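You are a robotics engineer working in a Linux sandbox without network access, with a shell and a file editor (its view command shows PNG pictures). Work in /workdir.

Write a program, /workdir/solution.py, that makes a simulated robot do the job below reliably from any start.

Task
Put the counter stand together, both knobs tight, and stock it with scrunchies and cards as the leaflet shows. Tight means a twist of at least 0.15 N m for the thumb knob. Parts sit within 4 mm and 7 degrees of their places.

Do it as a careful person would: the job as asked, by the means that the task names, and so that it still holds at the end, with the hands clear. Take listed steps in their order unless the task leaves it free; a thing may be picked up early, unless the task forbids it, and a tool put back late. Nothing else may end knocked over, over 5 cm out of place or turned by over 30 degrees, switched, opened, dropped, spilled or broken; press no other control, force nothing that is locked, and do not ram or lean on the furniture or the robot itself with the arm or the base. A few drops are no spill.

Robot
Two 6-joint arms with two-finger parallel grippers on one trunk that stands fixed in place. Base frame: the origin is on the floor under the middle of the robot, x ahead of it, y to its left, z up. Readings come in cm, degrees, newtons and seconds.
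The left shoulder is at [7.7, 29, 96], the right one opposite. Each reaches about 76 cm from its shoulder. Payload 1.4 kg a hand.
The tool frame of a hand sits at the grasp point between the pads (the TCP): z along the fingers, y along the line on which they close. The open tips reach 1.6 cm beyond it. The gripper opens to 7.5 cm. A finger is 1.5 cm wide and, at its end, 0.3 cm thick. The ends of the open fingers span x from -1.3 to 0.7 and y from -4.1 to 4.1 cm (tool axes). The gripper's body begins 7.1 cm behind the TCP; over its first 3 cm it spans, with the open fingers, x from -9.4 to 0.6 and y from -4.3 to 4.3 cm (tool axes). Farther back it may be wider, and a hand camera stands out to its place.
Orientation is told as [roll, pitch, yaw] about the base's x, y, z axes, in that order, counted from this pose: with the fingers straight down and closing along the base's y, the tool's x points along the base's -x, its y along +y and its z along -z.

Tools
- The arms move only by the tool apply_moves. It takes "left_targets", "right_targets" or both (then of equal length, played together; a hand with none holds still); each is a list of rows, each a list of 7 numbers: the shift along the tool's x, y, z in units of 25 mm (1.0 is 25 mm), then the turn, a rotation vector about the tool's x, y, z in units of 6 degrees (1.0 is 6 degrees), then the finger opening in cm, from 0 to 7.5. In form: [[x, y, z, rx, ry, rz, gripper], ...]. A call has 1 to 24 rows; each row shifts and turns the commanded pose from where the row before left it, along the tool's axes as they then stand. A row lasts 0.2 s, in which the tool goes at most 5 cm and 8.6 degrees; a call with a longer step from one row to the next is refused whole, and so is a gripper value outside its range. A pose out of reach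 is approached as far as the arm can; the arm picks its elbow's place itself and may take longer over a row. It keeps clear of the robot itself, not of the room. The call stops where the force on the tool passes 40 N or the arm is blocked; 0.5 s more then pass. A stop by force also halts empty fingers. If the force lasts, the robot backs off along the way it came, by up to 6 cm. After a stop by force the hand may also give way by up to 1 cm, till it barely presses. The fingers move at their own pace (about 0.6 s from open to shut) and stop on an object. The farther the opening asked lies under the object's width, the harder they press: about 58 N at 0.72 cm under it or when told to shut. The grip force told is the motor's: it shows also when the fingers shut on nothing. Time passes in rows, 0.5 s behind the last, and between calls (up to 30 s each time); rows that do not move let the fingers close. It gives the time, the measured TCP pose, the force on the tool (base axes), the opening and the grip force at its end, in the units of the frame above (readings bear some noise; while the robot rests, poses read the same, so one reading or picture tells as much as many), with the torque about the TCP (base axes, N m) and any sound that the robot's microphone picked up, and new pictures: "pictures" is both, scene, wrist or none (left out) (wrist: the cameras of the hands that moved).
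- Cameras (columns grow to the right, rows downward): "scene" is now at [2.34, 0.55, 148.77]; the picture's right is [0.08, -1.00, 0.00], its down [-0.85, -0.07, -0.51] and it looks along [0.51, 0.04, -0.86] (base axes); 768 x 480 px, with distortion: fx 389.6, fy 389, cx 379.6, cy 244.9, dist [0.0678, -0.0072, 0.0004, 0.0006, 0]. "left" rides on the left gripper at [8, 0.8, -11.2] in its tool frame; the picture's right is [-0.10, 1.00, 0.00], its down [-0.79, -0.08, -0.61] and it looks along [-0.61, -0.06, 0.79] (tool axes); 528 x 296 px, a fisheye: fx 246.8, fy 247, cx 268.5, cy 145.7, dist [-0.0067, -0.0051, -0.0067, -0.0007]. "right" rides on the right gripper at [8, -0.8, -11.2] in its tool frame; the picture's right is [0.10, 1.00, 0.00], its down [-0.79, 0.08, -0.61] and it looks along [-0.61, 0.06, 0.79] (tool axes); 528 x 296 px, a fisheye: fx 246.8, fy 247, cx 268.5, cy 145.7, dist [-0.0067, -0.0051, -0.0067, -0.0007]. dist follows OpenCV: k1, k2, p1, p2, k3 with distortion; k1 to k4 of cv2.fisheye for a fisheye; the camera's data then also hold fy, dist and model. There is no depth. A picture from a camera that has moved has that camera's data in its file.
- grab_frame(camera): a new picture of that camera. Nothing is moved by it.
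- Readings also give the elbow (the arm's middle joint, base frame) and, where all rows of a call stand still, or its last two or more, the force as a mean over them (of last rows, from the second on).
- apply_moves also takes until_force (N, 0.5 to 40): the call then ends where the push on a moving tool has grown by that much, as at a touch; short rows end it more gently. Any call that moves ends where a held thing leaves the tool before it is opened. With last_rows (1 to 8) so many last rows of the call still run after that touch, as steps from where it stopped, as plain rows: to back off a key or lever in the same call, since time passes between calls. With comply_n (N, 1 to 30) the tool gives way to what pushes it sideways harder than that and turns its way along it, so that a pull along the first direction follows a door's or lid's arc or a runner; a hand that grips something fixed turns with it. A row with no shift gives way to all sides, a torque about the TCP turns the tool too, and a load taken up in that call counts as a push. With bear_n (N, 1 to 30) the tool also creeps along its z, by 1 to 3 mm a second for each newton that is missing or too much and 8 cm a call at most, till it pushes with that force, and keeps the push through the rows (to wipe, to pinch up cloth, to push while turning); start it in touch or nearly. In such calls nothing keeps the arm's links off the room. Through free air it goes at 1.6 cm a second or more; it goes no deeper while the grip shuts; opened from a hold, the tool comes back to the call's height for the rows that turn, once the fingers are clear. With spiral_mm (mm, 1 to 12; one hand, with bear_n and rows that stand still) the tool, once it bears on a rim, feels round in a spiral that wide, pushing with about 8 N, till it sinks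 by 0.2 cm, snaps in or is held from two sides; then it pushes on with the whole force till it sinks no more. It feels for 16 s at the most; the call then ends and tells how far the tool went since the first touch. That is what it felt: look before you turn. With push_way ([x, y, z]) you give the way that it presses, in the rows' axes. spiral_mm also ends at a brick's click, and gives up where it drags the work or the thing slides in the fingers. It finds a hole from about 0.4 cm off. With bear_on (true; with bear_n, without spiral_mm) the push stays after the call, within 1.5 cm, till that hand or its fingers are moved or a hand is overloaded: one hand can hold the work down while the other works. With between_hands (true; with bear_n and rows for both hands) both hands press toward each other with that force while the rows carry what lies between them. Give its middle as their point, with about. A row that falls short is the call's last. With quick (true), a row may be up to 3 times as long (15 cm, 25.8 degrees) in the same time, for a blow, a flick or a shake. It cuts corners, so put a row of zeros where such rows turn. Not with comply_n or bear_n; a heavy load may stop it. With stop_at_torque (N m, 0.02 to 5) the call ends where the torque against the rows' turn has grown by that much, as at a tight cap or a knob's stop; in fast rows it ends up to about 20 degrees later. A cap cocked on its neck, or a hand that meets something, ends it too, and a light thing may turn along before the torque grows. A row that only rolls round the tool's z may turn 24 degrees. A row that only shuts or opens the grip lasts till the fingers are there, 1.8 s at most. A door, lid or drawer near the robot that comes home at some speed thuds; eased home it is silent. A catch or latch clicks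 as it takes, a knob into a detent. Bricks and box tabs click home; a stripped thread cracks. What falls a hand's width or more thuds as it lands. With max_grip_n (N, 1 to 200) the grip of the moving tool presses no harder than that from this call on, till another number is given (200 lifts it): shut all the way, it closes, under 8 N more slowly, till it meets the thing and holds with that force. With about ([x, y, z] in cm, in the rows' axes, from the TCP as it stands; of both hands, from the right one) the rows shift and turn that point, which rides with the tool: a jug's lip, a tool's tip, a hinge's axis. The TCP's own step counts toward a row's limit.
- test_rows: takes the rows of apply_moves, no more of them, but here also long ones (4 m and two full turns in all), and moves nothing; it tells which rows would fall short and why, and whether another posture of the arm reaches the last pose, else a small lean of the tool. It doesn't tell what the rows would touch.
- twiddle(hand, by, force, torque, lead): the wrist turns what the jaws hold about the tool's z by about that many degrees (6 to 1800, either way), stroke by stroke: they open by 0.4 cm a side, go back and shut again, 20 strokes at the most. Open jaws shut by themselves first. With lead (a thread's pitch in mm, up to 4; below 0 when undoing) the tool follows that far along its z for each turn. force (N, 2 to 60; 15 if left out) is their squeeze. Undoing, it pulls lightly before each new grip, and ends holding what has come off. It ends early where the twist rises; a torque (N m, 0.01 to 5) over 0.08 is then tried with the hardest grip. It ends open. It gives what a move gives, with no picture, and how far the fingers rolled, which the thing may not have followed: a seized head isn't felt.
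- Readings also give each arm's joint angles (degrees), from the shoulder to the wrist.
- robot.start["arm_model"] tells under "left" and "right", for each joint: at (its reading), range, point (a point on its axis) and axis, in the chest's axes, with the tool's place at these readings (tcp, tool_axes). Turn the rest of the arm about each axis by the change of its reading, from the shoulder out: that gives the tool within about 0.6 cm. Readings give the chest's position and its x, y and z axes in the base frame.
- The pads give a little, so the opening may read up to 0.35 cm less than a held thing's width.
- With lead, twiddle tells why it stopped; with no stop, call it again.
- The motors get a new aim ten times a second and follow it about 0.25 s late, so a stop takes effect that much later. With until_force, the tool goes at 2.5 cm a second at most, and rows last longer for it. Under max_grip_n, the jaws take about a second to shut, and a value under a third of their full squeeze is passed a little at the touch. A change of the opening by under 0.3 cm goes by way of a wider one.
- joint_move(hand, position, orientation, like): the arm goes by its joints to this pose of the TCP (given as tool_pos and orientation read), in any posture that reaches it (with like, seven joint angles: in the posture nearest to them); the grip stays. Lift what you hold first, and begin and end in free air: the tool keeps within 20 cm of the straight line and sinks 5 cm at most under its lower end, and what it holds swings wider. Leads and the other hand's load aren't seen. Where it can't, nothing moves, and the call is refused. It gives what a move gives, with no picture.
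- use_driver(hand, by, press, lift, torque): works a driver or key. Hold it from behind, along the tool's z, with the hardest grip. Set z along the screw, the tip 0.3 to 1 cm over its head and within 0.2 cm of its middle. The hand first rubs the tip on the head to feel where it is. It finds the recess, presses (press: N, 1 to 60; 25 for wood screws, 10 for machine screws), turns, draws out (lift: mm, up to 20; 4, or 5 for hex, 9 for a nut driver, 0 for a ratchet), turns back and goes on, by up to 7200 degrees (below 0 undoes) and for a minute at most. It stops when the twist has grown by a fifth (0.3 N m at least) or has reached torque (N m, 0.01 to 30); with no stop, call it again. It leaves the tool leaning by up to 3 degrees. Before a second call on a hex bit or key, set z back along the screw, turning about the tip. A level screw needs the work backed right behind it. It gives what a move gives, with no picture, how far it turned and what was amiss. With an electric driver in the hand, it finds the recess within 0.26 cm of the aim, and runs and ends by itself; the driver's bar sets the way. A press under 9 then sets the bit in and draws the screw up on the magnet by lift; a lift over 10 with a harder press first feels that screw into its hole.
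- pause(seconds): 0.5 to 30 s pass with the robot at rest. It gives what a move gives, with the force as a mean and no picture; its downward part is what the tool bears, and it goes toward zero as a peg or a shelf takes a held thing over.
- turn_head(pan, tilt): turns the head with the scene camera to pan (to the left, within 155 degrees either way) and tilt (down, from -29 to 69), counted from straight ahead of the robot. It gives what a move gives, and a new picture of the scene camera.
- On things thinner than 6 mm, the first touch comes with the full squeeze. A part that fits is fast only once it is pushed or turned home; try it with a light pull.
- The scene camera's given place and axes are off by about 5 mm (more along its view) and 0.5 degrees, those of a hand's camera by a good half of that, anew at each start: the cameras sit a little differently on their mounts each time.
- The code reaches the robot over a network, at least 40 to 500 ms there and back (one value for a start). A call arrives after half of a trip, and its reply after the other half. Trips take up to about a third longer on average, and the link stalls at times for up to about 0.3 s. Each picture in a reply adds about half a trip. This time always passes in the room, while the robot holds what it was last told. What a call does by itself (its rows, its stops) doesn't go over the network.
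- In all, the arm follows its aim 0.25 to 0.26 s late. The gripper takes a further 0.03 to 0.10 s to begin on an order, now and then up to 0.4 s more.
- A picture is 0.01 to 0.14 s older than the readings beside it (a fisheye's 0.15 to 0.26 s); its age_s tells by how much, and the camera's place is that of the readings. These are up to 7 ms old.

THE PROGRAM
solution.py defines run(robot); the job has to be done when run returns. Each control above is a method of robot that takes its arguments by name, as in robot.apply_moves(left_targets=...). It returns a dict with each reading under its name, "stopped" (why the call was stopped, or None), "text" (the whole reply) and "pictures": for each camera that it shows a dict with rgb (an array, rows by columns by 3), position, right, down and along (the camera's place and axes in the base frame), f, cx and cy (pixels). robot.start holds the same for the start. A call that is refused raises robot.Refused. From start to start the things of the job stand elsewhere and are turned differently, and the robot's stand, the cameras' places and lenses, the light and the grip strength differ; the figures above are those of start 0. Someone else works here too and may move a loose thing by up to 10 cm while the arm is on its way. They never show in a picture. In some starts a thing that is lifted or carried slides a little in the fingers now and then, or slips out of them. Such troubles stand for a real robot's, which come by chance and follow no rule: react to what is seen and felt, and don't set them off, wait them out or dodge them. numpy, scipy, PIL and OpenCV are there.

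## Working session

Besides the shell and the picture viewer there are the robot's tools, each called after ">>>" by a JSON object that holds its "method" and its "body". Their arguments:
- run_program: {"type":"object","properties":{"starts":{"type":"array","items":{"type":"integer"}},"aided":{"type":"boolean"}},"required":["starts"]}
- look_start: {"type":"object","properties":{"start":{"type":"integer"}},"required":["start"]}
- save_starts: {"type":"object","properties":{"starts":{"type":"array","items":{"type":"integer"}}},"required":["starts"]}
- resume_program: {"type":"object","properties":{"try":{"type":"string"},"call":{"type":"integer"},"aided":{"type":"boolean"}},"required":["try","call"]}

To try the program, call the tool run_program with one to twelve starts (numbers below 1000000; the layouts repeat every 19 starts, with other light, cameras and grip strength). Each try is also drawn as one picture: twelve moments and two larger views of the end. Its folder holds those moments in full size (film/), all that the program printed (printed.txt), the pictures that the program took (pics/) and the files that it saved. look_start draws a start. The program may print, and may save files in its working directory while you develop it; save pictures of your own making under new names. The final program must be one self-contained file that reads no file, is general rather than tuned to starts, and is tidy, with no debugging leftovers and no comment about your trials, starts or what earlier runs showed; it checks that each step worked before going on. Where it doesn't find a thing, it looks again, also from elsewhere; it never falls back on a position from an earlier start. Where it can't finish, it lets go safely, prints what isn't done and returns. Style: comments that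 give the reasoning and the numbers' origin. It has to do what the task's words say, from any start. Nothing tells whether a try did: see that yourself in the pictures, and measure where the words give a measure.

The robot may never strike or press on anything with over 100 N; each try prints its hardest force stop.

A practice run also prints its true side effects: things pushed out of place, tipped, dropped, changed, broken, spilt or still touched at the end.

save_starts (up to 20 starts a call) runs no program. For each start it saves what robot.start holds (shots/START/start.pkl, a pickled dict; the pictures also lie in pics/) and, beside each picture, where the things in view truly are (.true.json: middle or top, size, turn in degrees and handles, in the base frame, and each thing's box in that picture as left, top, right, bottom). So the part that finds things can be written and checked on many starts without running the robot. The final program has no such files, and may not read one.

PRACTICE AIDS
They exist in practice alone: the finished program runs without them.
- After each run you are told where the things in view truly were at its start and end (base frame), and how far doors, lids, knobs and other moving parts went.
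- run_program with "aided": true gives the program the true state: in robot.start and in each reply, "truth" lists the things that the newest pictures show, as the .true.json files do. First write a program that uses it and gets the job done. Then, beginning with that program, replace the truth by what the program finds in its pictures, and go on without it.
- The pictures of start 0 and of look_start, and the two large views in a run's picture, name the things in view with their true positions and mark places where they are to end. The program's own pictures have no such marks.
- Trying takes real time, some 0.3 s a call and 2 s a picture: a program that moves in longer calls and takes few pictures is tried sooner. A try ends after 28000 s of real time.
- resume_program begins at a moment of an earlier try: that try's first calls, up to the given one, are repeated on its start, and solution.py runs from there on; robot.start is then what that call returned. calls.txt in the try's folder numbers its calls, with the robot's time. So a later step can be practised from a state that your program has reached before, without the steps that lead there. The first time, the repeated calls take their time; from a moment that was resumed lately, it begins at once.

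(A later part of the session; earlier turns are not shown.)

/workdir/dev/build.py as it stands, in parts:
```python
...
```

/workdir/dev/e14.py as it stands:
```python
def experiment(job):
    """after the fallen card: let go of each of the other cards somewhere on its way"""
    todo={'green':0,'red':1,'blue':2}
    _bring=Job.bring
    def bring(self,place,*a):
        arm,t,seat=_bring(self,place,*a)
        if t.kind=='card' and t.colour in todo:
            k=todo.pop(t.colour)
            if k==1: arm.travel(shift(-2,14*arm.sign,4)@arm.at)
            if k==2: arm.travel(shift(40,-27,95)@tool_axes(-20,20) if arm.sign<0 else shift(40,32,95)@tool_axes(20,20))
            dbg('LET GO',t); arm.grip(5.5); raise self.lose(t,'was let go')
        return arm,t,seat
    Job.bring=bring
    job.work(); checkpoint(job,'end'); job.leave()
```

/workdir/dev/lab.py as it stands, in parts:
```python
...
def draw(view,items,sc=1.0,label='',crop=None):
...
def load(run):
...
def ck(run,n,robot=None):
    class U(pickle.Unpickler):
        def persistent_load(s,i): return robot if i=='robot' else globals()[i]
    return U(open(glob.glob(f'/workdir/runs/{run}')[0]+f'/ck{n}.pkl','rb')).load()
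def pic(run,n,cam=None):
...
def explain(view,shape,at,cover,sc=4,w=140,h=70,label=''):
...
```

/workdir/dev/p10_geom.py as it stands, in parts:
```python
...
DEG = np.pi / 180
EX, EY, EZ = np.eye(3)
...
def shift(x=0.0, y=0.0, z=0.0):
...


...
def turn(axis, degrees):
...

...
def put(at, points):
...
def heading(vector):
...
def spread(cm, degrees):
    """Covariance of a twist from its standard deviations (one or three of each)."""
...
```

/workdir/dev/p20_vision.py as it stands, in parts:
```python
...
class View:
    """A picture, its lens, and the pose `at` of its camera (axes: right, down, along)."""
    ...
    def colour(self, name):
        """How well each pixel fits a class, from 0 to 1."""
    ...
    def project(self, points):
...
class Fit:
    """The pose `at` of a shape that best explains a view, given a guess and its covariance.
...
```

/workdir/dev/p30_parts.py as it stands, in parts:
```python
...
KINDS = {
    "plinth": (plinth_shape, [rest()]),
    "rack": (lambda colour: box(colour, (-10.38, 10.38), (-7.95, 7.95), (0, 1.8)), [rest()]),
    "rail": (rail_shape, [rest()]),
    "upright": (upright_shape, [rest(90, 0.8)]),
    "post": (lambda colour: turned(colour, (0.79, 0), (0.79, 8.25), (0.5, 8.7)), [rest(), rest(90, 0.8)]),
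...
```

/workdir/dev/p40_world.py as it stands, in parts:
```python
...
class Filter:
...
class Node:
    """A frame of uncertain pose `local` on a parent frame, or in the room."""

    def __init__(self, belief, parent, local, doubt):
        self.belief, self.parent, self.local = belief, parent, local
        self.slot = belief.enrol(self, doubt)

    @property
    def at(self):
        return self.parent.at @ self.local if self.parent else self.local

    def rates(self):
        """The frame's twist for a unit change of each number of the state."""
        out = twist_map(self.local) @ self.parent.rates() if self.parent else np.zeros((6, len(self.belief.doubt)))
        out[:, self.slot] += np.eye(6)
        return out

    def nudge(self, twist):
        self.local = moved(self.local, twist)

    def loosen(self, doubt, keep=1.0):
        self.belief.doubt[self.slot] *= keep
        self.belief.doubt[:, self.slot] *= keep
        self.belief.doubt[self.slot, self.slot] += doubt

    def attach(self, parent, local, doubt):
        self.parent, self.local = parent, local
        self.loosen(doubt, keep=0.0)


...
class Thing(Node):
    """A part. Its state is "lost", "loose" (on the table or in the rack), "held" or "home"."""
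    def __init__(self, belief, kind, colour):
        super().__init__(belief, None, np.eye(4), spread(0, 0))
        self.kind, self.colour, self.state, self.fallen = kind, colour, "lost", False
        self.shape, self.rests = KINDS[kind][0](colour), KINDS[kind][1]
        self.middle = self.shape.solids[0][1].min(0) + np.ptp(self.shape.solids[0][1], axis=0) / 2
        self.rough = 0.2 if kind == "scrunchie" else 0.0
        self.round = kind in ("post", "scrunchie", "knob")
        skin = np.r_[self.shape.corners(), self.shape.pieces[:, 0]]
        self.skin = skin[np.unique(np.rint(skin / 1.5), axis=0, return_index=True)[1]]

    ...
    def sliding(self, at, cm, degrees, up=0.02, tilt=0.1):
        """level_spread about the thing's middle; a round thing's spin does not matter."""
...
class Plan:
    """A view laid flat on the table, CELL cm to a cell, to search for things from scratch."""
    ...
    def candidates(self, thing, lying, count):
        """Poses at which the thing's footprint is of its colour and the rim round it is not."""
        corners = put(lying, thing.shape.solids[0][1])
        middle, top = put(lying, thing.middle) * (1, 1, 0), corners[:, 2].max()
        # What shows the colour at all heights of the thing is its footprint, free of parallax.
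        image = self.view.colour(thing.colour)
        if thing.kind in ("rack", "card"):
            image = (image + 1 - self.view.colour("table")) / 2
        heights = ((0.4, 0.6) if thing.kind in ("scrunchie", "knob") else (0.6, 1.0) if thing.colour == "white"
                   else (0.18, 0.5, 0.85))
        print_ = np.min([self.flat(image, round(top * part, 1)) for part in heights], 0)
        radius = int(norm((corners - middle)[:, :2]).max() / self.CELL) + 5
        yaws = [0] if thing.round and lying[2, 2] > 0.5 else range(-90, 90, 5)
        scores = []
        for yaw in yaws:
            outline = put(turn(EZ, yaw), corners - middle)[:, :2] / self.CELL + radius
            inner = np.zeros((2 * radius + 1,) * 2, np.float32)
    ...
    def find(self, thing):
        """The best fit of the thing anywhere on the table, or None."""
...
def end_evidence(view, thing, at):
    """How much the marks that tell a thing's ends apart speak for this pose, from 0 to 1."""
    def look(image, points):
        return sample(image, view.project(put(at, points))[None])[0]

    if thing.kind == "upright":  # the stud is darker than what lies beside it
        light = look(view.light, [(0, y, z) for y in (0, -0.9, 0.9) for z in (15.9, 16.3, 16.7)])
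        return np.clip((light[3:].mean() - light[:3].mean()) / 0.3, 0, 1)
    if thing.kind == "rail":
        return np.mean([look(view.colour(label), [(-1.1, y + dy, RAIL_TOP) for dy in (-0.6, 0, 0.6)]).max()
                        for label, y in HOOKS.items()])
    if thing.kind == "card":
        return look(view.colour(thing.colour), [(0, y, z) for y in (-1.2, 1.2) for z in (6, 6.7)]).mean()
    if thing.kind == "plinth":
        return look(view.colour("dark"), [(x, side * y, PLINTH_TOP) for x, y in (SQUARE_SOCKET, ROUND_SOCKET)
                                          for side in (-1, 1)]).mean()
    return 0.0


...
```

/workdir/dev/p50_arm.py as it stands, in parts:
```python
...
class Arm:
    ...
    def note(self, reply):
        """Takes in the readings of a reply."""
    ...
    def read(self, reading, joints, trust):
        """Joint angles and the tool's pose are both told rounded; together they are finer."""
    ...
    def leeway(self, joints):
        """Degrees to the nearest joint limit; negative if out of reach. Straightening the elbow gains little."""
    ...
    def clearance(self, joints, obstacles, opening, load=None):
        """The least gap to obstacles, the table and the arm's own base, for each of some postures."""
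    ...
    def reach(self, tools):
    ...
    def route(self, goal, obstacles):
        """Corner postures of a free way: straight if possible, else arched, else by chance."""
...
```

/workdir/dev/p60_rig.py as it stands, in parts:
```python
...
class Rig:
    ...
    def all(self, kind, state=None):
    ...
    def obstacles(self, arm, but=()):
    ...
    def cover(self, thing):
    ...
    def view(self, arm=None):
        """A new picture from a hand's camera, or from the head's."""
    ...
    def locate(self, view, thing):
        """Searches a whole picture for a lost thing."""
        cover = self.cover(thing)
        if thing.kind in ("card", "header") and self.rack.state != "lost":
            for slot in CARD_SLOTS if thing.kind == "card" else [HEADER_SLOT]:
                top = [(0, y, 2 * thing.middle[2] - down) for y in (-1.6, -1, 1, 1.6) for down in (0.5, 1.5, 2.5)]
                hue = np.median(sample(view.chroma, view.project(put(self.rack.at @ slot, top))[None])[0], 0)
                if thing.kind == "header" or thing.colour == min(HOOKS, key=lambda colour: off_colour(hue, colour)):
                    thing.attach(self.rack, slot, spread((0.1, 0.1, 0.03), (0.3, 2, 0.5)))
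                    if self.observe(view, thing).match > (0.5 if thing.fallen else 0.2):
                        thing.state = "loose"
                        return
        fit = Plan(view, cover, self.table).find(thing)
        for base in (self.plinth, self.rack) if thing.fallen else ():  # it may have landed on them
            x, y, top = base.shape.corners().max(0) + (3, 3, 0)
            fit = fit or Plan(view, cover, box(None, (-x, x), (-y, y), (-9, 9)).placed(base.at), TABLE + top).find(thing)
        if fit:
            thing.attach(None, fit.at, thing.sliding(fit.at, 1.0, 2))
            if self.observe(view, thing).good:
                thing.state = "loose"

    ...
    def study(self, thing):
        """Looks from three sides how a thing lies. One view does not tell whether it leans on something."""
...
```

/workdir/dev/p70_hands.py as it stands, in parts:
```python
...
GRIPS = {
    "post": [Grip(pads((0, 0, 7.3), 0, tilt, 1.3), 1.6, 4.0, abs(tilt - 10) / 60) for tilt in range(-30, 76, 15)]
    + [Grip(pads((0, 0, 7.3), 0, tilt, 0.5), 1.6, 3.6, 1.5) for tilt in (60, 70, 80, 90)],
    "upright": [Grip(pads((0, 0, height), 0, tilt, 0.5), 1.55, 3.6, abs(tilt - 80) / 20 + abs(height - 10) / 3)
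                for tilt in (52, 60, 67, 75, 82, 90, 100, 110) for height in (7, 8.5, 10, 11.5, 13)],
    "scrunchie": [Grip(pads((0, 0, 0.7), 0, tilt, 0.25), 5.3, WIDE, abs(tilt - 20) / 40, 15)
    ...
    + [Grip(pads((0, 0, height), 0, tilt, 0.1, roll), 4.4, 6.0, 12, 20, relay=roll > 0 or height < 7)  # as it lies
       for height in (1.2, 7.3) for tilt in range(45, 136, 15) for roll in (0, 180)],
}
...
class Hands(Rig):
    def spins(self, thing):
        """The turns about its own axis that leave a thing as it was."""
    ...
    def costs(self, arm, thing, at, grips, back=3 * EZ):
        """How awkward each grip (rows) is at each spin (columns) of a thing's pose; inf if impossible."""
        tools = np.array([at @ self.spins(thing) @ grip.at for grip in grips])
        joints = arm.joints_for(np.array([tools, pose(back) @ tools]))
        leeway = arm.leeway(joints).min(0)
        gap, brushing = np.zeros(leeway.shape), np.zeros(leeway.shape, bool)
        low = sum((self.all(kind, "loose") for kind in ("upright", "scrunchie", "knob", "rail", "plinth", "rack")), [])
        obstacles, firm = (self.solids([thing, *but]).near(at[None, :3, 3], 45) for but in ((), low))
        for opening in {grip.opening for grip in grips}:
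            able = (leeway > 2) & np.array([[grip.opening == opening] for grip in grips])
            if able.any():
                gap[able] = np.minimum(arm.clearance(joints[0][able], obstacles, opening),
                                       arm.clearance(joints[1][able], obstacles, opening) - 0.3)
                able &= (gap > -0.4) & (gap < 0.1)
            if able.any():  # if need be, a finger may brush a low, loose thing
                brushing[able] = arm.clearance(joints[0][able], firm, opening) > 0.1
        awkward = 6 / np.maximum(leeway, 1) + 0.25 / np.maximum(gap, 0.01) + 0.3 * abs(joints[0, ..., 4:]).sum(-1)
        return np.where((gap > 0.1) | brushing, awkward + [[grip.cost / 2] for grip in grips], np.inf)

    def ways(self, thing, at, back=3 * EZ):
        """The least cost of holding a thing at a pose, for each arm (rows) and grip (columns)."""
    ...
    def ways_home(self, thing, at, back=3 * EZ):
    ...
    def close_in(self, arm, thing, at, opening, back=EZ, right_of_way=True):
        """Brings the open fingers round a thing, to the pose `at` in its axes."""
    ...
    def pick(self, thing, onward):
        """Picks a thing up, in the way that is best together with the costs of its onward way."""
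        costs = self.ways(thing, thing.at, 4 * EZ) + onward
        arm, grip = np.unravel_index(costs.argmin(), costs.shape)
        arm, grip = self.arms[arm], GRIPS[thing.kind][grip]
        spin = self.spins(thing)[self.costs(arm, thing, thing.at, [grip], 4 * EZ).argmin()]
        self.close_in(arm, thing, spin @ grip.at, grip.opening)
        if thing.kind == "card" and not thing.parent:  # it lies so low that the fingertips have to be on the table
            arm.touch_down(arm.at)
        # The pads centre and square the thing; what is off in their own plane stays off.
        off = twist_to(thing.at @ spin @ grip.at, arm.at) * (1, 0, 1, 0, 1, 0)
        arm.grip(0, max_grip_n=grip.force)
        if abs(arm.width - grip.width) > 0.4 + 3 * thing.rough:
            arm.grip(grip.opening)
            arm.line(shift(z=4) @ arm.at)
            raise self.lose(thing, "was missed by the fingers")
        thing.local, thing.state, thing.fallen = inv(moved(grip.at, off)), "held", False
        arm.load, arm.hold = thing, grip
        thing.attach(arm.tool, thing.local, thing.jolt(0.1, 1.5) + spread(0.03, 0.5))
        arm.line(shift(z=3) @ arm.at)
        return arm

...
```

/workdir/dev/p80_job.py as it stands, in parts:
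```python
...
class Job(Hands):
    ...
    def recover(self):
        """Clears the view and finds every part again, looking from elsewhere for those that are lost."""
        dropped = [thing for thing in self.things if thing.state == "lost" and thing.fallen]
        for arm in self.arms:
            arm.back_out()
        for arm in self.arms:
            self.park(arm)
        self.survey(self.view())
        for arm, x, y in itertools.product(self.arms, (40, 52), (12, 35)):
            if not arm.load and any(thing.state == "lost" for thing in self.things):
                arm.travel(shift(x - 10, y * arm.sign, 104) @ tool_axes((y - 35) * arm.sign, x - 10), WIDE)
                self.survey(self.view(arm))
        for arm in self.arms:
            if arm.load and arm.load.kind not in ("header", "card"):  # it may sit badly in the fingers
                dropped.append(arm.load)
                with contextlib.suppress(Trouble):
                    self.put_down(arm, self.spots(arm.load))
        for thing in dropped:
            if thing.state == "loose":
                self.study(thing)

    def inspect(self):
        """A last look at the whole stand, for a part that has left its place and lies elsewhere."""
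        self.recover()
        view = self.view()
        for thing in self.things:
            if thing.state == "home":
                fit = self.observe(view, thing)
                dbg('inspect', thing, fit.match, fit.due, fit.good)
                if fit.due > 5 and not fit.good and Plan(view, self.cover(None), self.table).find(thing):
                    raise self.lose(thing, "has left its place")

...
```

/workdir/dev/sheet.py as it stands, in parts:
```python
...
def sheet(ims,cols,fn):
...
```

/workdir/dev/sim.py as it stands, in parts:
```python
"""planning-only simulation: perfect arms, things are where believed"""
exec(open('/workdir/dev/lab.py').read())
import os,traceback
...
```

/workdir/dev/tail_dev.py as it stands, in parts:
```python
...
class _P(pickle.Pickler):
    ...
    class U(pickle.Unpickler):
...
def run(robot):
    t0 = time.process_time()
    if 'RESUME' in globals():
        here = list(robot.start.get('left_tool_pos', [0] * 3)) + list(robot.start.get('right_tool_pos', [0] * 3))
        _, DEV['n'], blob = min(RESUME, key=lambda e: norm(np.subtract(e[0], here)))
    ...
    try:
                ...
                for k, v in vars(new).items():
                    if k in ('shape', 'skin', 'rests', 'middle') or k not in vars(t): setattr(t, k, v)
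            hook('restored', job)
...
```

View /tmp/s.png

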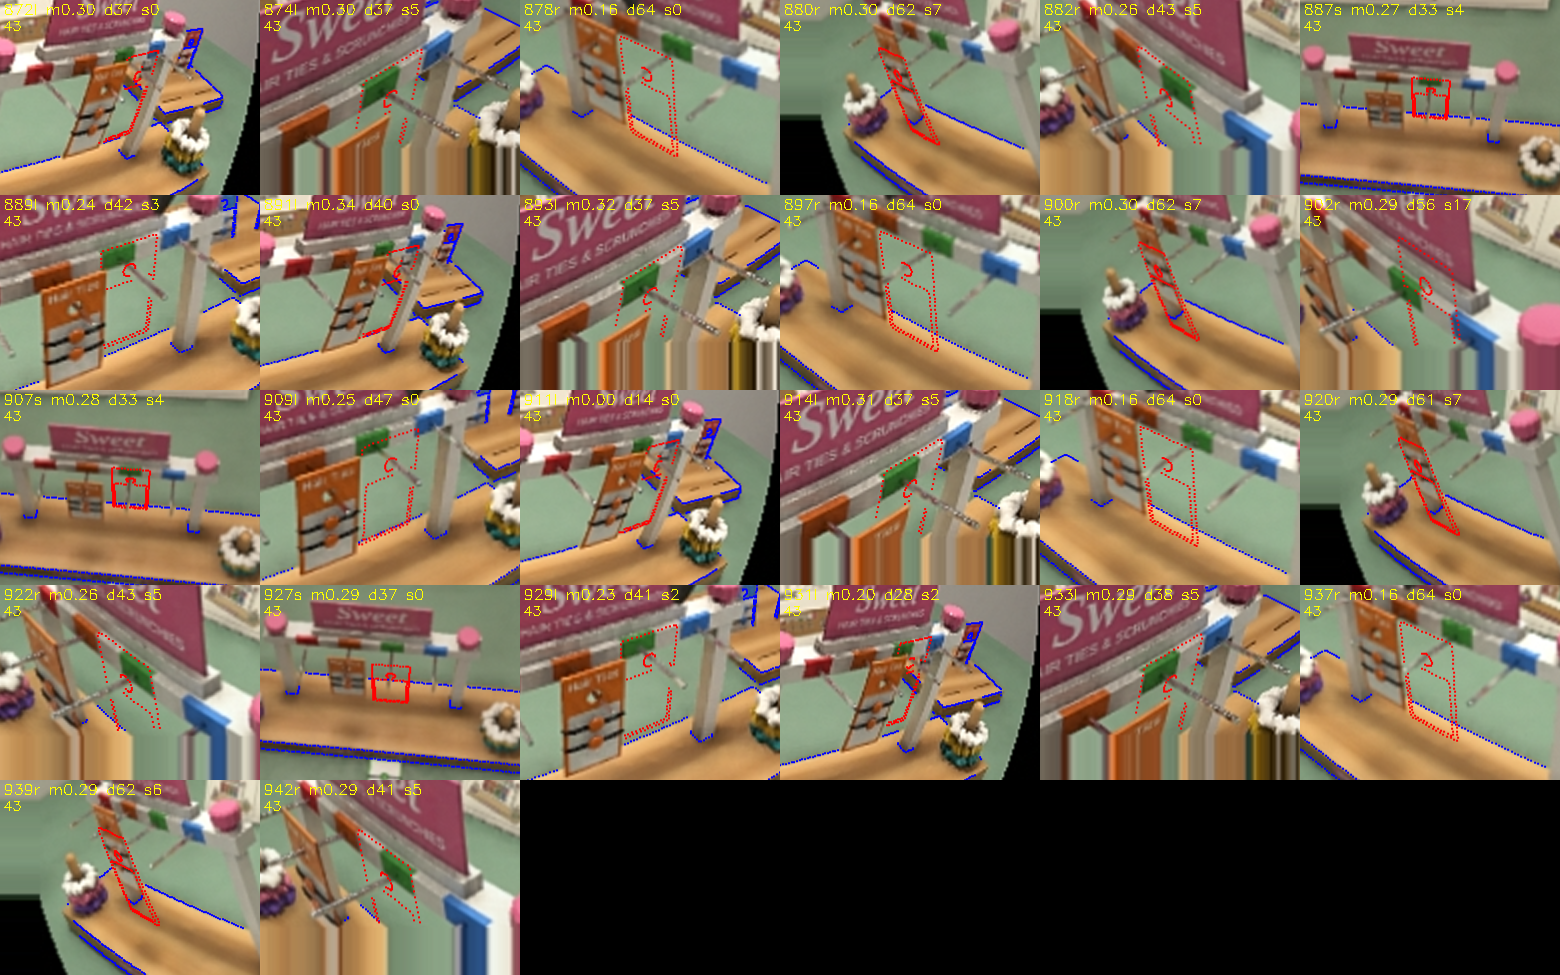

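```bash
cd /workdir/dev; cat p20_vision.py | sed -n 95,369p
```

```text
            down, right = np.gradient(cv2.GaussianBlur(image, (0, 0), blur))
            self.cache[name, blur] = np.dstack([right, down]) * np.float32(2.5 * blur)
        return self.cache[name, blur]

    def lens(self, points):
        """Pixels of points given in the camera's axes."""
        k = self.dist
        if self.fisheye:
            off = np.arctan2(norm(points[..., :2]), points[..., 2])[..., None]
            flat = unit(points[..., :2]) * off * np.polyval([*k[::-1], 1], np.minimum(off, 1.3) ** 2)
        else:
            flat = np.clip(points[..., :2] / np.maximum(points[..., 2:], 1e-3), -2, 2)
            square = (flat ** 2).sum(-1, keepdims=True)
            skew = k[[3, 2]]
            flat = flat * (np.polyval([k[4], k[1], k[0], 1], square) + 2 * (flat @ skew)[..., None]) + square * skew
        return flat * self.focal + self.centre

    def project(self, points):
        return self.lens(put(inv(self.at), points))

    def rays(self, pixels):
        flat = goal = (np.asarray(pixels, float) - self.centre) / self.focal
        for _ in range(8):  # the distortion is mild, so plain iteration undoes it
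            off = norm(flat)[..., None]
            ray = np.concatenate([unit(flat) * np.sin(off), np.cos(off)] if self.fisheye
                                 else [flat, np.ones_like(off)], -1)
            flat = flat + goal - (self.lens(ray) - self.centre) / self.focal
        return unit(ray) @ self.at[:3, :3].T

    def on_level(self, pixels, height):
        rays = self.rays(pixels)
        return self.at[:3, 3] + rays * (height - self.at[2, 3]) / np.minimum(rays[..., 2:], -1e-3)

    def shows(self, pixels):
        columns, rows = np.clip(np.rint(pixels), 0, np.array(self.hidden.shape[::-1]) - 1).astype(int).T
        return self.hidden[rows, columns] == 0


# ---------------------------------------------------------------- shapes

class Shape:
    """Convex solids and flat marks, kept as short pieces of edge.

    A piece is a row of five vectors: its middle, its extent, the normals of the two
    faces that meet there, and a direction that points out of the coloured area.
    """

    def __init__(self, pieces=np.zeros((0, 5, 3)), colours=(), solids=()):
        self.pieces, self.colours, self.solids = np.array(pieces), np.array(colours, "U8"), list(solids)

    def __add__(self, other):
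        return Shape(np.r_[self.pieces, other.pieces], np.r_[self.colours, other.colours],
                     self.solids + other.solids)

    def placed(self, at):
        pieces = self.pieces @ at[:3, :3].T
        pieces[:, 0] += at[:3, 3]
        back = inv(at)
        return Shape(pieces, self.colours, [(planes @ back, put(at, corners)) for planes, corners in self.solids])

    def bulk(self, at=np.eye(4)):
        """The solids alone, placed."""
        return Shape(solids=self.solids).placed(at)

    def corners(self):
        return np.concatenate([corners for _, corners in self.solids])

    def near(self, points, margin):
        """The solids that come within a margin of the points' bounding box."""
        low, high = points.min(0) - margin, points.max(0) + margin
        return Shape(solids=[(planes, corners) for planes, corners in self.solids
                             if (corners.max(0) > low).all() and (corners.min(0) < high).all()])

    def entry(self, eye, points):
        """Where rays from eye through points first enter a solid; 1 is at the point."""
        first = np.full(len(points), np.inf)
        for planes, _ in self.solids:
            rate = planes[:, :3] @ (points - eye).T + 1e-12
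            cut = -(planes[:, :3] @ eye + planes[:, 3])[:, None] / rate
            enter = np.where(rate < 0, cut, 0).max(0)
            hit = (enter > 0) & (enter < np.where(rate > 0, cut, np.inf).min(0))
            first[hit] = np.minimum(first, enter)[hit]
        return first

    def gap(self, points):
        """A lower bound of each point's distance from the solids."""
        gaps = [(planes[:, :3] @ points.T + planes[:, 3:]).max(0) for planes, _ in self.solids]
        return np.min(gaps + [np.full(len(points), np.inf)], 0)


def cut_up(start, end, *vectors):
    count = int(np.ceil(norm(end - start) / 0.35))
    return [[start + (end - start) * (i + 0.5) / count, (end - start) / count, *vectors] for i in range(count)]


def solid(colour, corners):
    """The convex hull of the corners; with no colour it only hides and blocks."""
    hull = ConvexHull(corners)
    pieces = []
    for face, neighbours in enumerate(hull.neighbors if colour else ()):
        for corner, other in enumerate(neighbours):
            a, b = hull.equations[[face, other], :3]
            if face < other and a @ b < 0.9999:
                pieces += cut_up(*hull.points[np.delete(hull.simplices[face], corner)], a, b, unit(a + b))
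    return Shape(np.reshape(pieces, (-1, 5, 3)), [colour] * len(pieces),
                 [(np.unique(hull.equations.round(6), axis=0), hull.points[hull.vertices])])


def box(colour, xs, ys, zs):
    return solid(colour, list(itertools.product(xs, ys, zs)))


def ring(radius, height=0.0, count=20):
    angles = (np.arange(count) + 0.5) * 2 * np.pi / count
    return np.c_[radius * np.cos(angles), radius * np.sin(angles), np.full(count, height)]


def turned(colour, *profile):
    """A round solid from (radius, height) pairs."""
    return solid(colour, np.concatenate([ring(*pair) for pair in profile]))


def mark(colour, corners, normal=EZ):
    """A hole or a label on a face; the corners go anticlockwise round the normal."""
    corners = np.array(corners, float)
    pieces = []
    for start, end in zip(corners, np.roll(corners, -1, 0)):
        pieces += cut_up(start, end, normal, normal, unit(np.cross(end - start, normal)))
    return Shape(pieces, [colour] * len(pieces))


# ---------------------------------------------------------------- fitting shapes to pictures

class Outline:
    """The pieces of a shape's edge that a view should show, and how they move with a twist."""

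    def __init__(self, view, shape, at, cover):
        self.view = view
        to_camera = inv(view.at) @ at
        eye = inv(to_camera)[:3, 3]
        middle, extent, face_a, face_b, out = shape.pieces.transpose(1, 0, 2)
        sight = unit(eye - middle)
        a, b = (sight * face_a).sum(1), (sight * face_b).sum(1)
        flat = (face_a == face_b).all(1)
        # Light comes from above: a bar's top shows against its own dim sides, and a white
        # side that is only a few pixels high takes on the colour of the table.
        brighter = (face_a - face_b) @ at[2, :3]
        square = abs((face_a * face_b).sum(1)) < 0.1
        lit = np.isin(shape.colours, ("white", "wood")) & square & (abs(brighter) > 0.7)
        crease = lit & (a > 0) & (b > 0)
        sliver = lit & (shape.colours == "white") & (np.where((a > b)[:, None], face_a, face_b) @ at[2, :3] < 0.3)
        sliver &= np.maximum(a, b) * view.focal[0] < 3.5 * norm(eye - middle)
        sliver |= square & (shape.colours == "pink") & (np.maximum(a, b) < 0.2)  # grazed, the header's letters turn it white
        out = np.where(crease[:, None], (face_b - face_a) * brighter[:, None], out)
        keep = np.where(flat, a > 0.2, (a * b < 0) & ~sliver | crease)
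        keep = np.flatnonzero(keep & view.shows(view.lens(put(to_camera, middle))))
        middle, extent, flat = middle[keep], extent[keep], (flat | crease)[keep]
        side = unit(np.cross(extent, sight[keep]))
        side *= np.sign((side * out[keep]).sum(1))[:, None]
        # An outer edge counts only where the shape itself is not behind it.
        clear = shape.entry(eye, middle + 0.06 * side) > np.where(flat, 0.98, 1e9)
        clear &= cover.entry(view.at[:3, 3], put(at, middle)) > 1 - 0.3 / norm(eye - middle)
        for margin in (-0.013, 0.013):  # three pixels either way
            beside = middle + margin * side * norm(eye - middle)[:, None]
            clear &= cover.entry(view.at[:3, 3], put(at, beside)) > 0.97
        pixels = view.lens(put(to_camera, middle))
        along = (view.lens(put(to_camera, middle + 0.01 * extent)) - pixels) * 100
        normals = unit(along)[:, ::-1] * [1, -1]
        normals *= np.sign(((view.lens(put(to_camera, middle + 0.01 * side)) - pixels) * normals).sum(1))[:, None]
        self.pixels, self.normals, self.points = pixels[clear], normals[clear], middle[clear]
        self.colours = shape.colours[keep][clear]
        self.weights = np.minimum(norm(along[clear]) / 3, 1)  # pieces under 3 px share their evidence
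        self.flow = np.stack([view.lens(put(moved(to_camera, step), self.points)) - self.pixels
                              for step in np.eye(6) * 1e-4], -1) * 1e4

    def scores(self, twists, blur):
        """The share of the outline that lies on a border of the right colour, for each twist."""
        total = np.zeros(len(twists))
        thin = 1 + len(self.pixels) // 250
        for name in set(self.colours):
            pick = np.flatnonzero(self.colours == name)[::thin]
            pixels = (self.pixels[pick, :, None] + self.flow[pick] @ twists.T + 0.5).astype(int)
            cells = tuple(np.clip(pixels[:, 1 - i], 0, size - 1) for i, size in enumerate(self.view.light.shape))
            border, shade = (np.einsum("ntk,nk->nt", self.view.slope(image, blur)[cells], self.normals[pick])
                             for image in (name, "light"))
            # A step in brightness counts a little too: white on a white wall has nothing else.
            total += thin * self.weights[pick] @ np.maximum(-border, np.minimum(2 * abs(shade), 0.4))
        return total / max(self.weights.sum(), 3)

    def edges(self, reach):
        """Per piece: pixels to the likeliest edge, the trust in it, and whether both sides have its colour."""
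        steps = np.arange(-reach - 3, reach + 3.1, 0.5)
        line = self.pixels[:, None] + steps[:, None] * self.normals[:, None]
        rgb = sample(self.view.soft, line)
        fits = np.zeros(line.shape[:2])
        for name in set(self.colours):
            fits[self.colours == name] = sample(self.view.colour(name), line[self.colours == name])
        change = norm(rgb[:, 7:-5] - rgb[:, 5:-7])
        contrast = norm(rgb[:, 9:-3] - rgb[:, 3:-9]) / (norm(rgb[:, 6:-6]) + 30)
        inside, outside = np.maximum(fits[:, :-12], fits[:, 3:-9]), fits[:, 12:]
        trust = np.clip(contrast / 0.15 - 0.2, 0, 1) * inside * (1 - 0.6 * outside)
        before, here, after = change[:, :-2], change[:, 1:-1], change[:, 2:]
        trust = trust[:, 1:-1] * (here >= before) * (here > after)
        best = (trust * (contrast[:, 1:-1] + 0.1) * np.exp(-(steps[7:-7] / reach) ** 2)).argmax(1)
        before, here, after, trust = (v[np.arange(len(best)), best] for v in (before, here, after, trust))
        peak = np.clip((after - before) / (4 * here - 2 * before - 2 * after + 1e-9), -1, 1)
        blended = np.minimum(inside, outside)[:, inside.shape[1] // 2] > 0.3
        return steps[7 + best] + 0.5 * peak, trust, blended


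class Fit:
    """The pose `at` of a shape that best explains a view, given a guess and its covariance.

    A random search on blurred colour maps gets within a pixel or two; least squares on
    the sharp edges does the rest. `due` is the length of outline that should show, in
    pieces, and `match` the share of it that was found. `rough` is how far, in cm, a true
    outline may stray from the shape's. `starts` are further poses to try.
    """

    def __init__(self, view, shape, guess, doubt, cover, rough=0.0, starts=()):
        self.view, self.shape, self.guess, self.stiffness = view, shape, guess, np.linalg.inv(doubt)
        self.cover = cover.near(np.vstack([put(guess, shape.corners()), view.at[:3, 3]]), 2)
        self.at, self.doubt, self.match, self.due = guess, doubt, 0.0, 0.0
        rough *= view.focal[0] / norm(guess[:3, 3] - view.at[:3, 3])
        self.search(doubt)
        results = []
        # The search may settle on a neighbouring edge, so the guess itself gets its chance too.
        for self.at in [self.at] * (self.at is not guess) + [guess, *starts]:
            for reach, slack in ((4, 1.5), (3, 0.8), (2.5, 0.5)):
                self.refine(reach + round(rough), slack + rough, 1 + rough)
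            results.append((self.due * (2 * self.match - 1), self.match, self.due, self.at, self.doubt))
            if self.match > 0.75 and not starts:
                break
        _, self.match, self.due, self.at, self.doubt = max(results, key=lambda result: result[0])
        away = twist_to(guess, self.at)
        self.surprise = away @ self.stiffness @ away
        self.good = self.due > 5 and self.match > 0.5 and self.surprise < 30

    def search(self, doubt):
        random = np.random.default_rng(0)
        for _ in range(7):
            outline = Outline(self.view, self.shape, self.at, self.cover)
            if not len(outline.pixels):
                return
            wander = np.sqrt(((outline.flow @ doubt) * outline.flow).sum() / len(outline.pixels))
            if wander < 1.5:
                return
            twists = random.standard_normal((600, 6)) @ np.linalg.cholesky(doubt).T * 1.2
            twists[0] = 0
            score = outline.scores(twists, 1.5 if wander < 7 else 3 if wander < 16 else 6)
            away = twists + twist_to(self.guess, self.at)
            score = score / max(score.max(), 0.4) - 0.004 * ((away @ self.stiffness) * away).sum(1)
            best = twists[np.argsort(-score)[:25]]
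            self.at = moved(self.at, best[0])
            doubt = 0.6 * np.cov(best.T) + 0.03 * doubt

    def refine(self, reach, slack, error):
        """One round of matching edges. Neighbours err together, hence a whole pixel of error."""
        outline = Outline(self.view, self.shape, self.at, self.cover)
        if not len(outline.pixels):
            self.match = self.due = 0.0
            return
        offset, trust, blended = outline.edges(reach)
        rate = np.einsum("nk,nki->ni", outline.normals, outline.flow)
        away, step = twist_to(self.guess, self.at), np.zeros(6)
        for _ in range(6):
            weight = outline.weights * trust / (1 + ((offset - rate @ step) / slack) ** 2) / error ** 2
            self.doubt = np.linalg.inv((rate.T * weight) @ rate + self.stiffness)
            step = self.doubt @ (rate.T @ (weight * offset) - self.stiffness @ away)
        self.at = moved(self.at, step)
        found = (abs(offset - rate @ step) < 1.3 * error) & (trust > 0.15)
        self.due = outline.weights @ np.where(blended & ~found, 0.25, 1)
        self.match = outline.weights @ found / self.due
```

```bash
cd /workdir/dev; cat > t_green.py <<'E'
from lab import *
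import lab
lab.dbg=print
run='041_start43'; j=ck(run,884); c=[t for t in j.all('card') if t.colour=='green'][0]
for a in j.arms: a.note([e[3] for e in load(run)[0] if e[0]==886][0])
v=View(pic(run,887)); v.camera=j.head; v.at=j.head.at
P=Plan(v,j.cover(c),j.table); ims=[]
for s,g in P.candidates(c,c.rests[0],4):
    f=Fit(v,c.shape,g,c.sliding(g,0.6,2,tilt=6),P.cover,0); print(round(s,2),put(g,c.middle),heading(g[:,2]),f.match,f.due,end_evidence(v,c,f.at))
    if f.due>0 and len(ims)<2: ims.append(explain(v,c.shape,f.at,P.cover,5,60,60))
g=shift(30.3,-.3,74)@turn(EZ,176)@shift(-4.25)@c.rests[0]
f=Fit(v,c.shape,g,c.sliding(g,0.6,2,tilt=6),P.cover,0); print(f.match,f.due); ims.append(explain(v,c.shape,f.at,P.cover,5,60,60))
p=v.project(put(g,c.middle)[None])[0]
for im in (v.colour('green'),v.colour('table'),P.unknown*1.0):
    ims.append(cv2.cvtColor((cv2.resize(cv2.getRectSubPix(im.astype(np.float32),(60,60),tuple(map(float,p))),None,fx=5,fy=5)*255).astype(np.uint8),cv2.COLOR_GRAY2BGR))
sheet(ims,6,'/tmp/s.png')
E
OMP_NUM_THREADS=1 python3 t_green.py
```

```text
0.29 [30.4  0.4 74.4] -5.0 0.4193057571747314 57.85849216706603 0.0
0.29 [30.4  0.4 74.4] 175.0 0.39994631634954547 56.220693250490875 0.0
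0.38941624368751704 55.58432495759245
```

View /tmp/s.png

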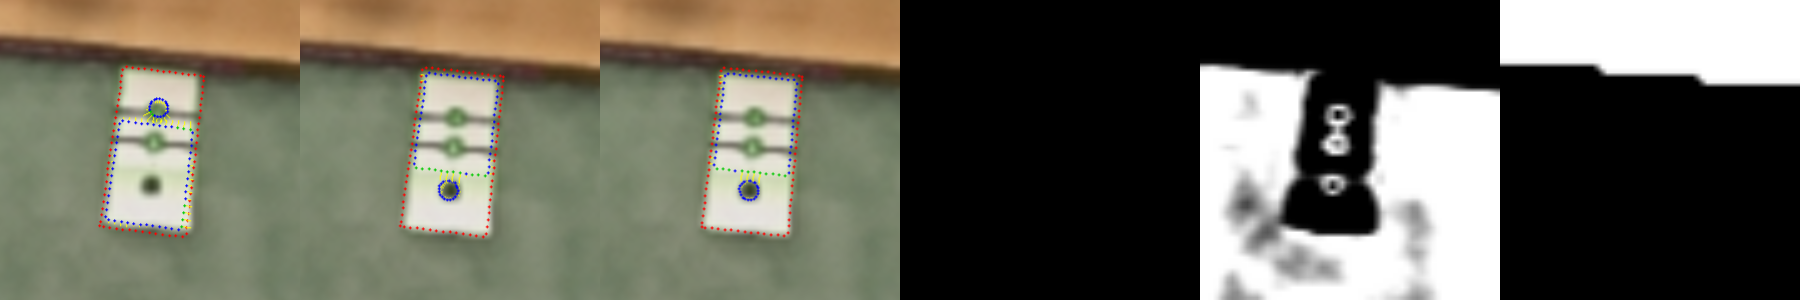

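```bash
cd /workdir/dev; ./E <<'E'
sub('''        self.shape, self.rests = KINDS[kind][0](colour), KINDS[kind][1]
''','''        draw, self.rests = KINDS[kind]
        self.coloured, self.plain = draw(colour), draw("any")
''')
sub('''    @property
    def centre(self):''','''    @property
    def shape(self):
        """A card that lies flat may mirror the light, and then it looks white."""
        return self.plain if self.kind == "card" and not self.parent else self.coloured

    @property
    def centre(self):''')
sub('''        if thing.kind in ("rack", "card"):
            image = (image + 1 - self.view.colour("table")) / 2
''','''        if thing.kind == "rack":  # the cards hide much of its wood
            image = (image + 1 - self.view.colour("table")) / 2
        if thing.kind == "card":
            image = np.maximum(image, 1 - self.view.colour("table"))
''')
sub('''    if thing.kind == "card":
        return look(view.colour(thing.colour), [(0, y, z) for y in (-1.2, 1.2) for z in (6, 6.7)]).mean()
''','''    if thing.kind == "card":  # so are the two hair ties
        light = look(view.light, [(0, y, z + dz) for dz in (0, -0.7, 0.7) for y in (-1.2, 1.2) for z in (2.2, 3.7)])
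        return np.clip((light[4:].mean() - light[:4].mean()) / 0.2, 0, 1)
''')
sub('''                        thing.state = "loose"
                        return
        fit = Plan(view, cover, self.table).find(thing)
''','''                        thing.state = "loose"
                        return
        thing.attach(None, thing.at, spread(0, 0))
        if thing.kind in ("card", "header") and not thing.fallen:
            return
        fit = Plan(view, cover, self.table).find(thing)
''')
sub('''        for thing in dropped:
            if thing.state == "loose":
                self.study(thing)
''','''        for thing in self.things:
            thing.fallen |= thing.state == "lost"  # the next search tries its other ways to lie too
            if thing in dropped and thing.state == "loose":
                self.study(thing)
''')
sub('''                if fit.due > 5 and not fit.good and Plan(view''','''                if fit.due > 5 and not fit.good and Plan(view''')
E
sed -i "s/if k in ('shape', 'skin', 'rests', 'middle') or/if k in ('coloured', 'plain', 'skin', 'rests', 'middle') or/" tail_dev.py
python3 - <<'E'
s=open('/workdir/dev/lab.py').read()
s=s.replace("""    return U(open(glob.glob(f'/workdir/runs/{run}')[0]+f'/ck{n}.pkl','rb')).load()""","""    job=U(open(glob.glob(f'/workdir/runs/{run}')[0]+f'/ck{n}.pkl','rb')).load()
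    for t in job.things:
        for k,v in vars(Thing(Filter(),t.kind,t.colour)).items():
            if k in ('coloured','plain','skin','rests','middle') or k not in vars(t): setattr(t,k,v)
    return job""")
open('/workdir/dev/lab.py','w').write(s)
E
sed -i 's/^P=Plan/c.parent=None; P=Plan/' t_green.py;  OMP_NUM_THREADS=1 python3 t_green.py; sed -n 1,94p p20_vision.py
```

```text
0.65 [30.4  0.4 74.4] -5.0 0.979444917634645 56.08776642773476 0.0
0.65 [30.4  0.4 74.4] 175.0 0.9747960880007962 54.747656707386 0.042016506
0.42 [27.2  0.8 74.4] -10.0 0.7443388284576531 33.98390934131741 0.0
0.42 [27.2  0.8 74.4] 170.0 0.8724063296471062 44.662767803800016 0.0
0.34 [71.6 22.  74.4] 10.0 0.9364572331960166 18.384342936353423 0.0
0.34 [71.6 22.  74.4] -170.0 0.8858921168380745 13.481541634667526 0.05712509
0.33 [33.6  0.  74.4] -10.0 0.941322951672658 28.718896129092442 0.2718997
0.33 [33.6  0.  74.4] 170.0 0.9088473651253366 24.057094537325213 0.0
0.9752873868939237 54.796823361970866
# ---------------------------------------------------------------- pictures
# A colour is the pair log(R/G), log(B/G) less that of the table top in the same
# picture, which takes out shade and colour cast. Each class is a line between two
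# such pairs (its paler and its deeper look) and a tolerance round that line.
COLOURS = {
    "table": ((0.03, 0.02), (-0.07, -0.04), 0.07),
    "white": ((0.15, 0.07), (0.22, 0.13), 0.07),
    "warm": ((0.22, 0.08), (0.31, 0.0), 0.06),  # white in the light that the plinth throws back
    "wood": ((0.33, -0.23), (0.61, -0.62), 0.14),
    "pink": ((0.68, 0.33), (1.25, 0.62), 0.19),
    "purple": ((0.52, 0.80), (0.80, 1.30), 0.24),
    "teal": ((-0.45, 0.10), (-2.50, 0.18), 0.19),
    "yellow": ((0.36, -0.90), (0.50, -2.60), 0.19),
    "red": ((1.10, 0.0), (2.50, 0.20), 0.26),
    "orange": ((0.76, -0.45), (1.05, -1.15), 0.19),
    "green": ((-0.32, -0.38), (-1.20, -1.20), 0.24),
    "blue": ((-0.05, 0.42), (-0.80, 0.90), 0.24),
}


def off_colour(chroma, name):
    """How far colours are from a class, in units of its tolerance."""
    pale, deep, tolerance = (np.float32(value) for value in COLOURS[name])
    line = deep - pale
    part = np.clip((chroma - pale) @ line / (line @ line), 0, 1)
    return norm(chroma - pale - part[..., None] * line) / tolerance


def sample(image, pixels):
    """Bilinear look-up; pixels has the shape (rows, columns, 2)."""
    return cv2.remap(image, pixels.astype(np.float32), None, cv2.INTER_LINEAR,
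                     borderMode=cv2.BORDER_REPLICATE)


def disc(radius):
    return cv2.getStructuringElement(cv2.MORPH_ELLIPSE, (2 * radius + 1,) * 2)


class View:
    """A picture, its lens, and the pose `at` of its camera (axes: right, down, along)."""

    def __init__(self, picture):
        self.rgb = picture["rgb"].astype(np.float32)
        axes = np.c_[picture["right"], picture["down"], picture["along"]]
        self.at = pose(picture["position"], Rotation.from_matrix(axes).as_matrix())
        self.told = self.at
        self.focal = np.array([picture["f"], picture["fy"]])
        self.centre = np.array([picture["cx"], picture["cy"]])
        self.dist = np.array(picture["dist"], float)
        self.fisheye = picture["model"] == "fisheye"
        self.hidden = np.ones(self.rgb.shape[:2], np.uint8)
        self.hidden[3:-3, 3:-3] = 0
        if self.fisheye:  # its picture is a circle as wide as the frame
            rows, columns = np.indices(self.hidden.shape)
            self.hidden[np.hypot(columns - self.centre[0], rows - self.centre[1]) > 255] = 1
        self.soft = cv2.GaussianBlur(self.rgb, (0, 0), 0.7)
        logs = np.log(self.soft + 3)
        self.light = np.log(self.soft.mean(2) + 3)
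        chroma = logs[..., ::2] - logs[..., 1:2]
        table = np.array([-0.18, -0.15], np.float32)
        for reach in (0.14, 0.07):
            near = (norm(chroma - table) < reach) & (self.soft[..., 1] > 50)
            if near.sum() > 500:
                table = np.median(chroma[near], 0)
        self.chroma = chroma - table
        self.table_light = np.percentile(self.light[near], 75) if near.any() else np.log(130)
        self.cache = {}

    def colour(self, name):
        """How well each pixel fits a class, from 0 to 1."""
        if name not in self.cache:
            if name == "any":
                out = np.ones_like(self.light)
            elif name == "black":  # the fingers
                out = (self.table_light - 0.45 - self.light) / 0.3
            elif name == "dark":  # darker than all round it, as a hole is
                around = cv2.morphologyEx(self.light, cv2.MORPH_CLOSE, np.ones((31, 31)))
                out = (around - self.light) / 0.5 - 0.3
            else:
                out = 2 - 1.5 * off_colour(self.chroma, name)
                # The grippers are as colourless as the white parts, but far darker.
                dimmest = -0.95 if name in ("white", "warm") else -2.0
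                out = np.minimum(out, (self.light - self.table_light - dimmest) / 0.25)
                if name == "white":  # burnt-out white has lost the picture's colour cast
                    glare = (self.light - min(self.table_light + 0.15, np.log(200))) / 0.15
                    glare = np.minimum(glare, 3 - norm(self.chroma - np.float32(COLOURS[name][1])) / 0.06)
                    out = np.max([out, self.colour("warm"), glare], 0)
            self.cache[name] = np.clip(out, 0, 1).astype(np.float32)
        return self.cache[name]

    def slope(self, name, blur):
        """Gradient of a blurred class, scaled so that a clean border gives 1."""
        if (name, blur) not in self.cache:
            image = self.light if name == "light" else self.colour(name)
```

```bash
cd /workdir/dev; ./E <<'E'
sub('''draw(colour), draw("any")''','''draw(colour), draw("foreign")''')
sub('''            elif name == "black":  # the fingers''','''            elif name == "foreign":  # unlike anything that it may lie on
                out = 1 - np.maximum(self.colour("table"), self.colour("wood"))
            elif name == "black":  # the fingers''')
sub('''        image = self.view.colour(thing.colour)
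''','''        image = self.view.colour("foreign" if thing.kind == "card" else thing.colour)
''')
sub('''        if thing.kind == "card":
            image = np.maximum(image, 1 - self.view.colour("table"))
''','')
sub('''for z in (2.2, 3.7)])''','''for z in (2.5, 4.0)])''')
sub('''        self.told = self.at
''','')
E
grep -n "told" p*.py | grep -v '"""' | grep -v "#" ; OMP_NUM_THREADS=1 python3 t_green.py; sed -i "s/todo={'green':0,/todo={/" e14.py; sed -i 's/^    job.work()/    job.things[5].fallen=True; job.work()/' e14.py; ./build.py dev e14.py 041.43:884; python3 - <<'E'
print(open('/workdir/runs/041_start43/calls.txt').read().split('\n')[:2], open('/workdir/runs/041_start43/calls.txt').read().split('\n')[-3:])
E
```

```text
0.65 [30.4  0.4 74.4] -5.0 0.9533543849543893 55.16214198561834 0.115282536
0.65 [30.4  0.4 74.4] 175.0 0.9617888984423801 54.99711665198077 1.0
0.42 [27.2  0.8 74.4] -10.0 0.5432464256803956 47.25877369853926 0.5844927
0.42 [27.2  0.8 74.4] 170.0 0.6903835665790635 56.49242505153096 0.0
0.34 [71.6 22.  74.4] 10.0 0.9105659746124656 18.583298807223105 0.0
0.34 [71.6 22.  74.4] -170.0 0.9092107879654336 13.62200141586792 0.039765835
0.33 [33.6  0.  74.4] -10.0 0.8331813032378772 29.5361381890651 0.0
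0.33 [33.6  0.  74.4] 170.0 0.848297168857679 32.2240321260133 1.0
0.962303241111076 55.01588417676848
2467 lines
['1 1.0 s joint_move', '2 3.3 s apply_moves'] ['945 1632.3 s apply_moves', '946 1634.6 s apply_moves', '']
```

```bash
cd /workdir/dev; ./E <<'E'
sub('''            if best[cell] < 0.28:''','''            if best[cell] < (0.4 if thing.kind == "card" else 0.28):''')
E
./build.py dev e14.py 041.43:884
```

```text
2467 lines
```

>>> {"method": "resume_program", "body": {"try": "041_start43", "call": 884, "aided": true}}

```text
start 43: the program ran to its end; ended at 1564 s after 13 calls; force stops 0; side effects: none; picture: runs/042_start43/film.png
truly, at the start (base frame, cm): stand plinth middle [54.2, 4.9, 75.3], turned -96.0 degrees; stand upright middle [23.2, 12.3, 74.8], turned 87.0 degrees; scrunchie post middle [36.8, 21.1, 78.4], turned -127.0 degrees; stand upright middle [31.8, 16.1, 74.8], turned 88.0 degrees; scrunchie post middle [39.7, 12.5, 78.4], turned -90.0 degrees; hook rail middle [36.4, -8.3, 75.3], turned -78.0 degrees; header card middle [61.6, -34.2, 77.6], turned -99.0 degrees; hang card middle [52.4, -37.0, 78.8], turned -99.0 degrees; hang card middle [47.3, -27.6, 78.8], turned -99.0 degrees; hang card middle [45.9, -35.9, 78.8], turned -99.0 degrees; hang card middle [53.8, -28.7, 78.8], turned -99.0 degrees; stand scrunchie middle [62.7, 32.2, 74.7], turned -117.0 degrees; stand scrunchie middle [32.1, 33.9, 74.7], turned -12.0 degrees; stand scrunchie middle [52.0, 35.0, 74.7], turned 167.0 degrees; stand scrunchie middle [39.7, 52.5, 74.7], turned -103.0 degrees; stand scrunchie middle [57.8, 53.4, 74.7], turned -43.0 degrees
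truly, at the end (base frame, cm): stand plinth middle [40.4, 1.6, 75.3], turned -95.0 degrees; stand upright middle [44.1, 12.8, 83.4], turned -7.0 degrees; scrunchie post middle [40.1, 19.2, 79.2], turned -126.0 degrees; stand upright middle [42.2, -10.1, 83.4], turned -8.0 degrees; scrunchie post middle [37.3, -15.9, 79.2], turned -95.0 degrees; hook rail middle [40.6, 1.5, 90.9], turned -95.0 degrees; header card middle [43.2, 1.2, 94.2], turned -95.0 degrees; hang card middle [52.1, -37.2, 78.8], turned -101.0 degrees; hang card middle [39.3, 4.2, 87.9], turned -94.0 degrees; hang card middle [29.8, -0.2, 74.4], turned -95.0 degrees; hang card middle [54.4, -29.3, 78.8], turned -101.0 degrees; stand scrunchie middle [40.4, 19.1, 77.3], turned -134.0 degrees; stand scrunchie middle [40.3, 19.1, 78.7], turned -75.0 degrees; stand scrunchie middle [37.4, -15.9, 80.1], turned 116.0 degrees; stand scrunchie middle [37.4, -16.1, 77.3], turned 179.0 degrees; stand scrunchie middle [37.6, -16.0, 78.7], turned -107.0 degrees
Not done: green card, red card, blue card.
```

```bash
cd /workdir/dev; ./D 042.43 884 1300 130
```

```text
[892] fallen green card [29.89 0.47 74.35] [-1. 0.06 0. ] [([43.2, 1.2, 94.2], [91.2, 97.2], -95.0), ([52.1, -37.2, 78.8], [74.6, 
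[892] CHECKPOINT green card
[893] TROUBLE no free way for the right arm
[894] CHECKPOINT green card
[894] TROUBLE no free way for the right arm
[895] CHECKPOINT green card
[895] TROUBLE no free way for the right arm
[896] CHECKPOINT green card
[896] TROUBLE no free way for the right arm
[897] CHECKPOINT green card
[897] TROUBLE no free way for the right arm
[897] CHECKPOINT end
[897] cpu 28.65
```

```bash
cd /workdir/dev; OMP_NUM_THREADS=1 python3 - <<'E'
from lab import *
import lab
lab.dbg=print
j=ck('042_start43',894); c=[t for t in j.all('card') if t.colour=='green'][0]
G=GRIPS['card']; n=len(G)//2
p=j.places[-3]; on=j.ways_home(c,p.at@shift(x=-1.2),-3.4*p.at[:3,0])
h=j.ways(c,c.at,4*EZ)
for a,g in np.argwhere(np.isfinite(h)):
    arm=j.arms[a]; T=shift(z=4)@c.at@G[g].at; q=arm.reach(T); arm.opening=G[g].opening
    t=time.time()
    try: r=len(arm.route(q,j.obstacles(arm)))
    except Trouble as e: r=e
    print(a,g,round(h[a,g],1),round(on[a,g],1),q/DEG,arm.clearance(q[None],j.obstacles(arm),max(arm.width,6)),arm.width,r,round(time.time()-t,1))
E
```

```text
0 8 31.7 inf [-54.75  27.25  26.51  12.83  20.63 -48.14] [-0.04] 7.48 no free way for the left arm 2.1
0 41 33.7 inf [-54.75  27.25  26.51  12.83  20.63 -48.14] [-0.04] 7.48 no free way for the left arm 2.0
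1 8 31.8 inf [ 53.57  31.47  20.08  24.35 -26.02  54.16] [-0.05] 7.43 no free way for the right arm 1.9
1 41 33.8 inf [ 53.57  31.47  20.08  24.35 -26.02  54.16] [-0.05] 7.43 no free way for the right arm 1.8
```

```bash
cd /workdir/dev; ./E <<'E'
sub('''for height in (1.2, 7.3) for tilt in range(45''','''for height in (1.2, 3.2, 5.3, 7.3) for tilt in range(45''')
sub('''        costs = self.ways(thing, thing.at, 4 * EZ) + onward
        arm, grip = np.unravel_index(costs.argmin(), costs.shape)
        arm, grip = self.arms[arm], GRIPS[thing.kind][grip]
        spin = self.spins(thing)[self.costs(arm, thing, thing.at, [grip], 4 * EZ).argmin()]
        self.close_in(arm, thing, spin @ grip.at, grip.opening)
''','''        costs = self.ways(thing, thing.at, 4 * EZ) + onward
        arm, grip = np.unravel_index(costs.argmin(), costs.shape)
        arm, grip = self.arms[arm], GRIPS[thing.kind][grip]
        spin = self.spins(thing)[self.costs(arm, thing, thing.at, [grip], 4 * EZ).argmin()]
        try:
            self.close_in(arm, thing, spin @ grip.at, grip.opening)
        except Trouble:
            arm.dead_ends.append(thing.at @ spin @ grip.at)
            raise
''')
sub('''        leeway = arm.leeway(joints).min(0)
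        gap, brushing''','''        leeway = arm.leeway(joints).min(0)
        for tool in arm.dead_ends[-6:]:  # a pose that the arm has just failed to get to is not tried again
            leeway[(abs(tools - tool) < (0.1, 0.1, 0.1, 1)).all((-1, -2))] = 2.01
        gap, brushing''')
E
git -C /workdir status 2>/dev/null | head -1; grep -n "dead_ends" p*.py
```

```text
p70_hands.py:49:        for tool in arm.dead_ends[-6:]:  # a pose that the arm has just failed to get to is not tried again
p70_hands.py:113:            arm.dead_ends.append(thing.at @ spin @ grip.at)
```

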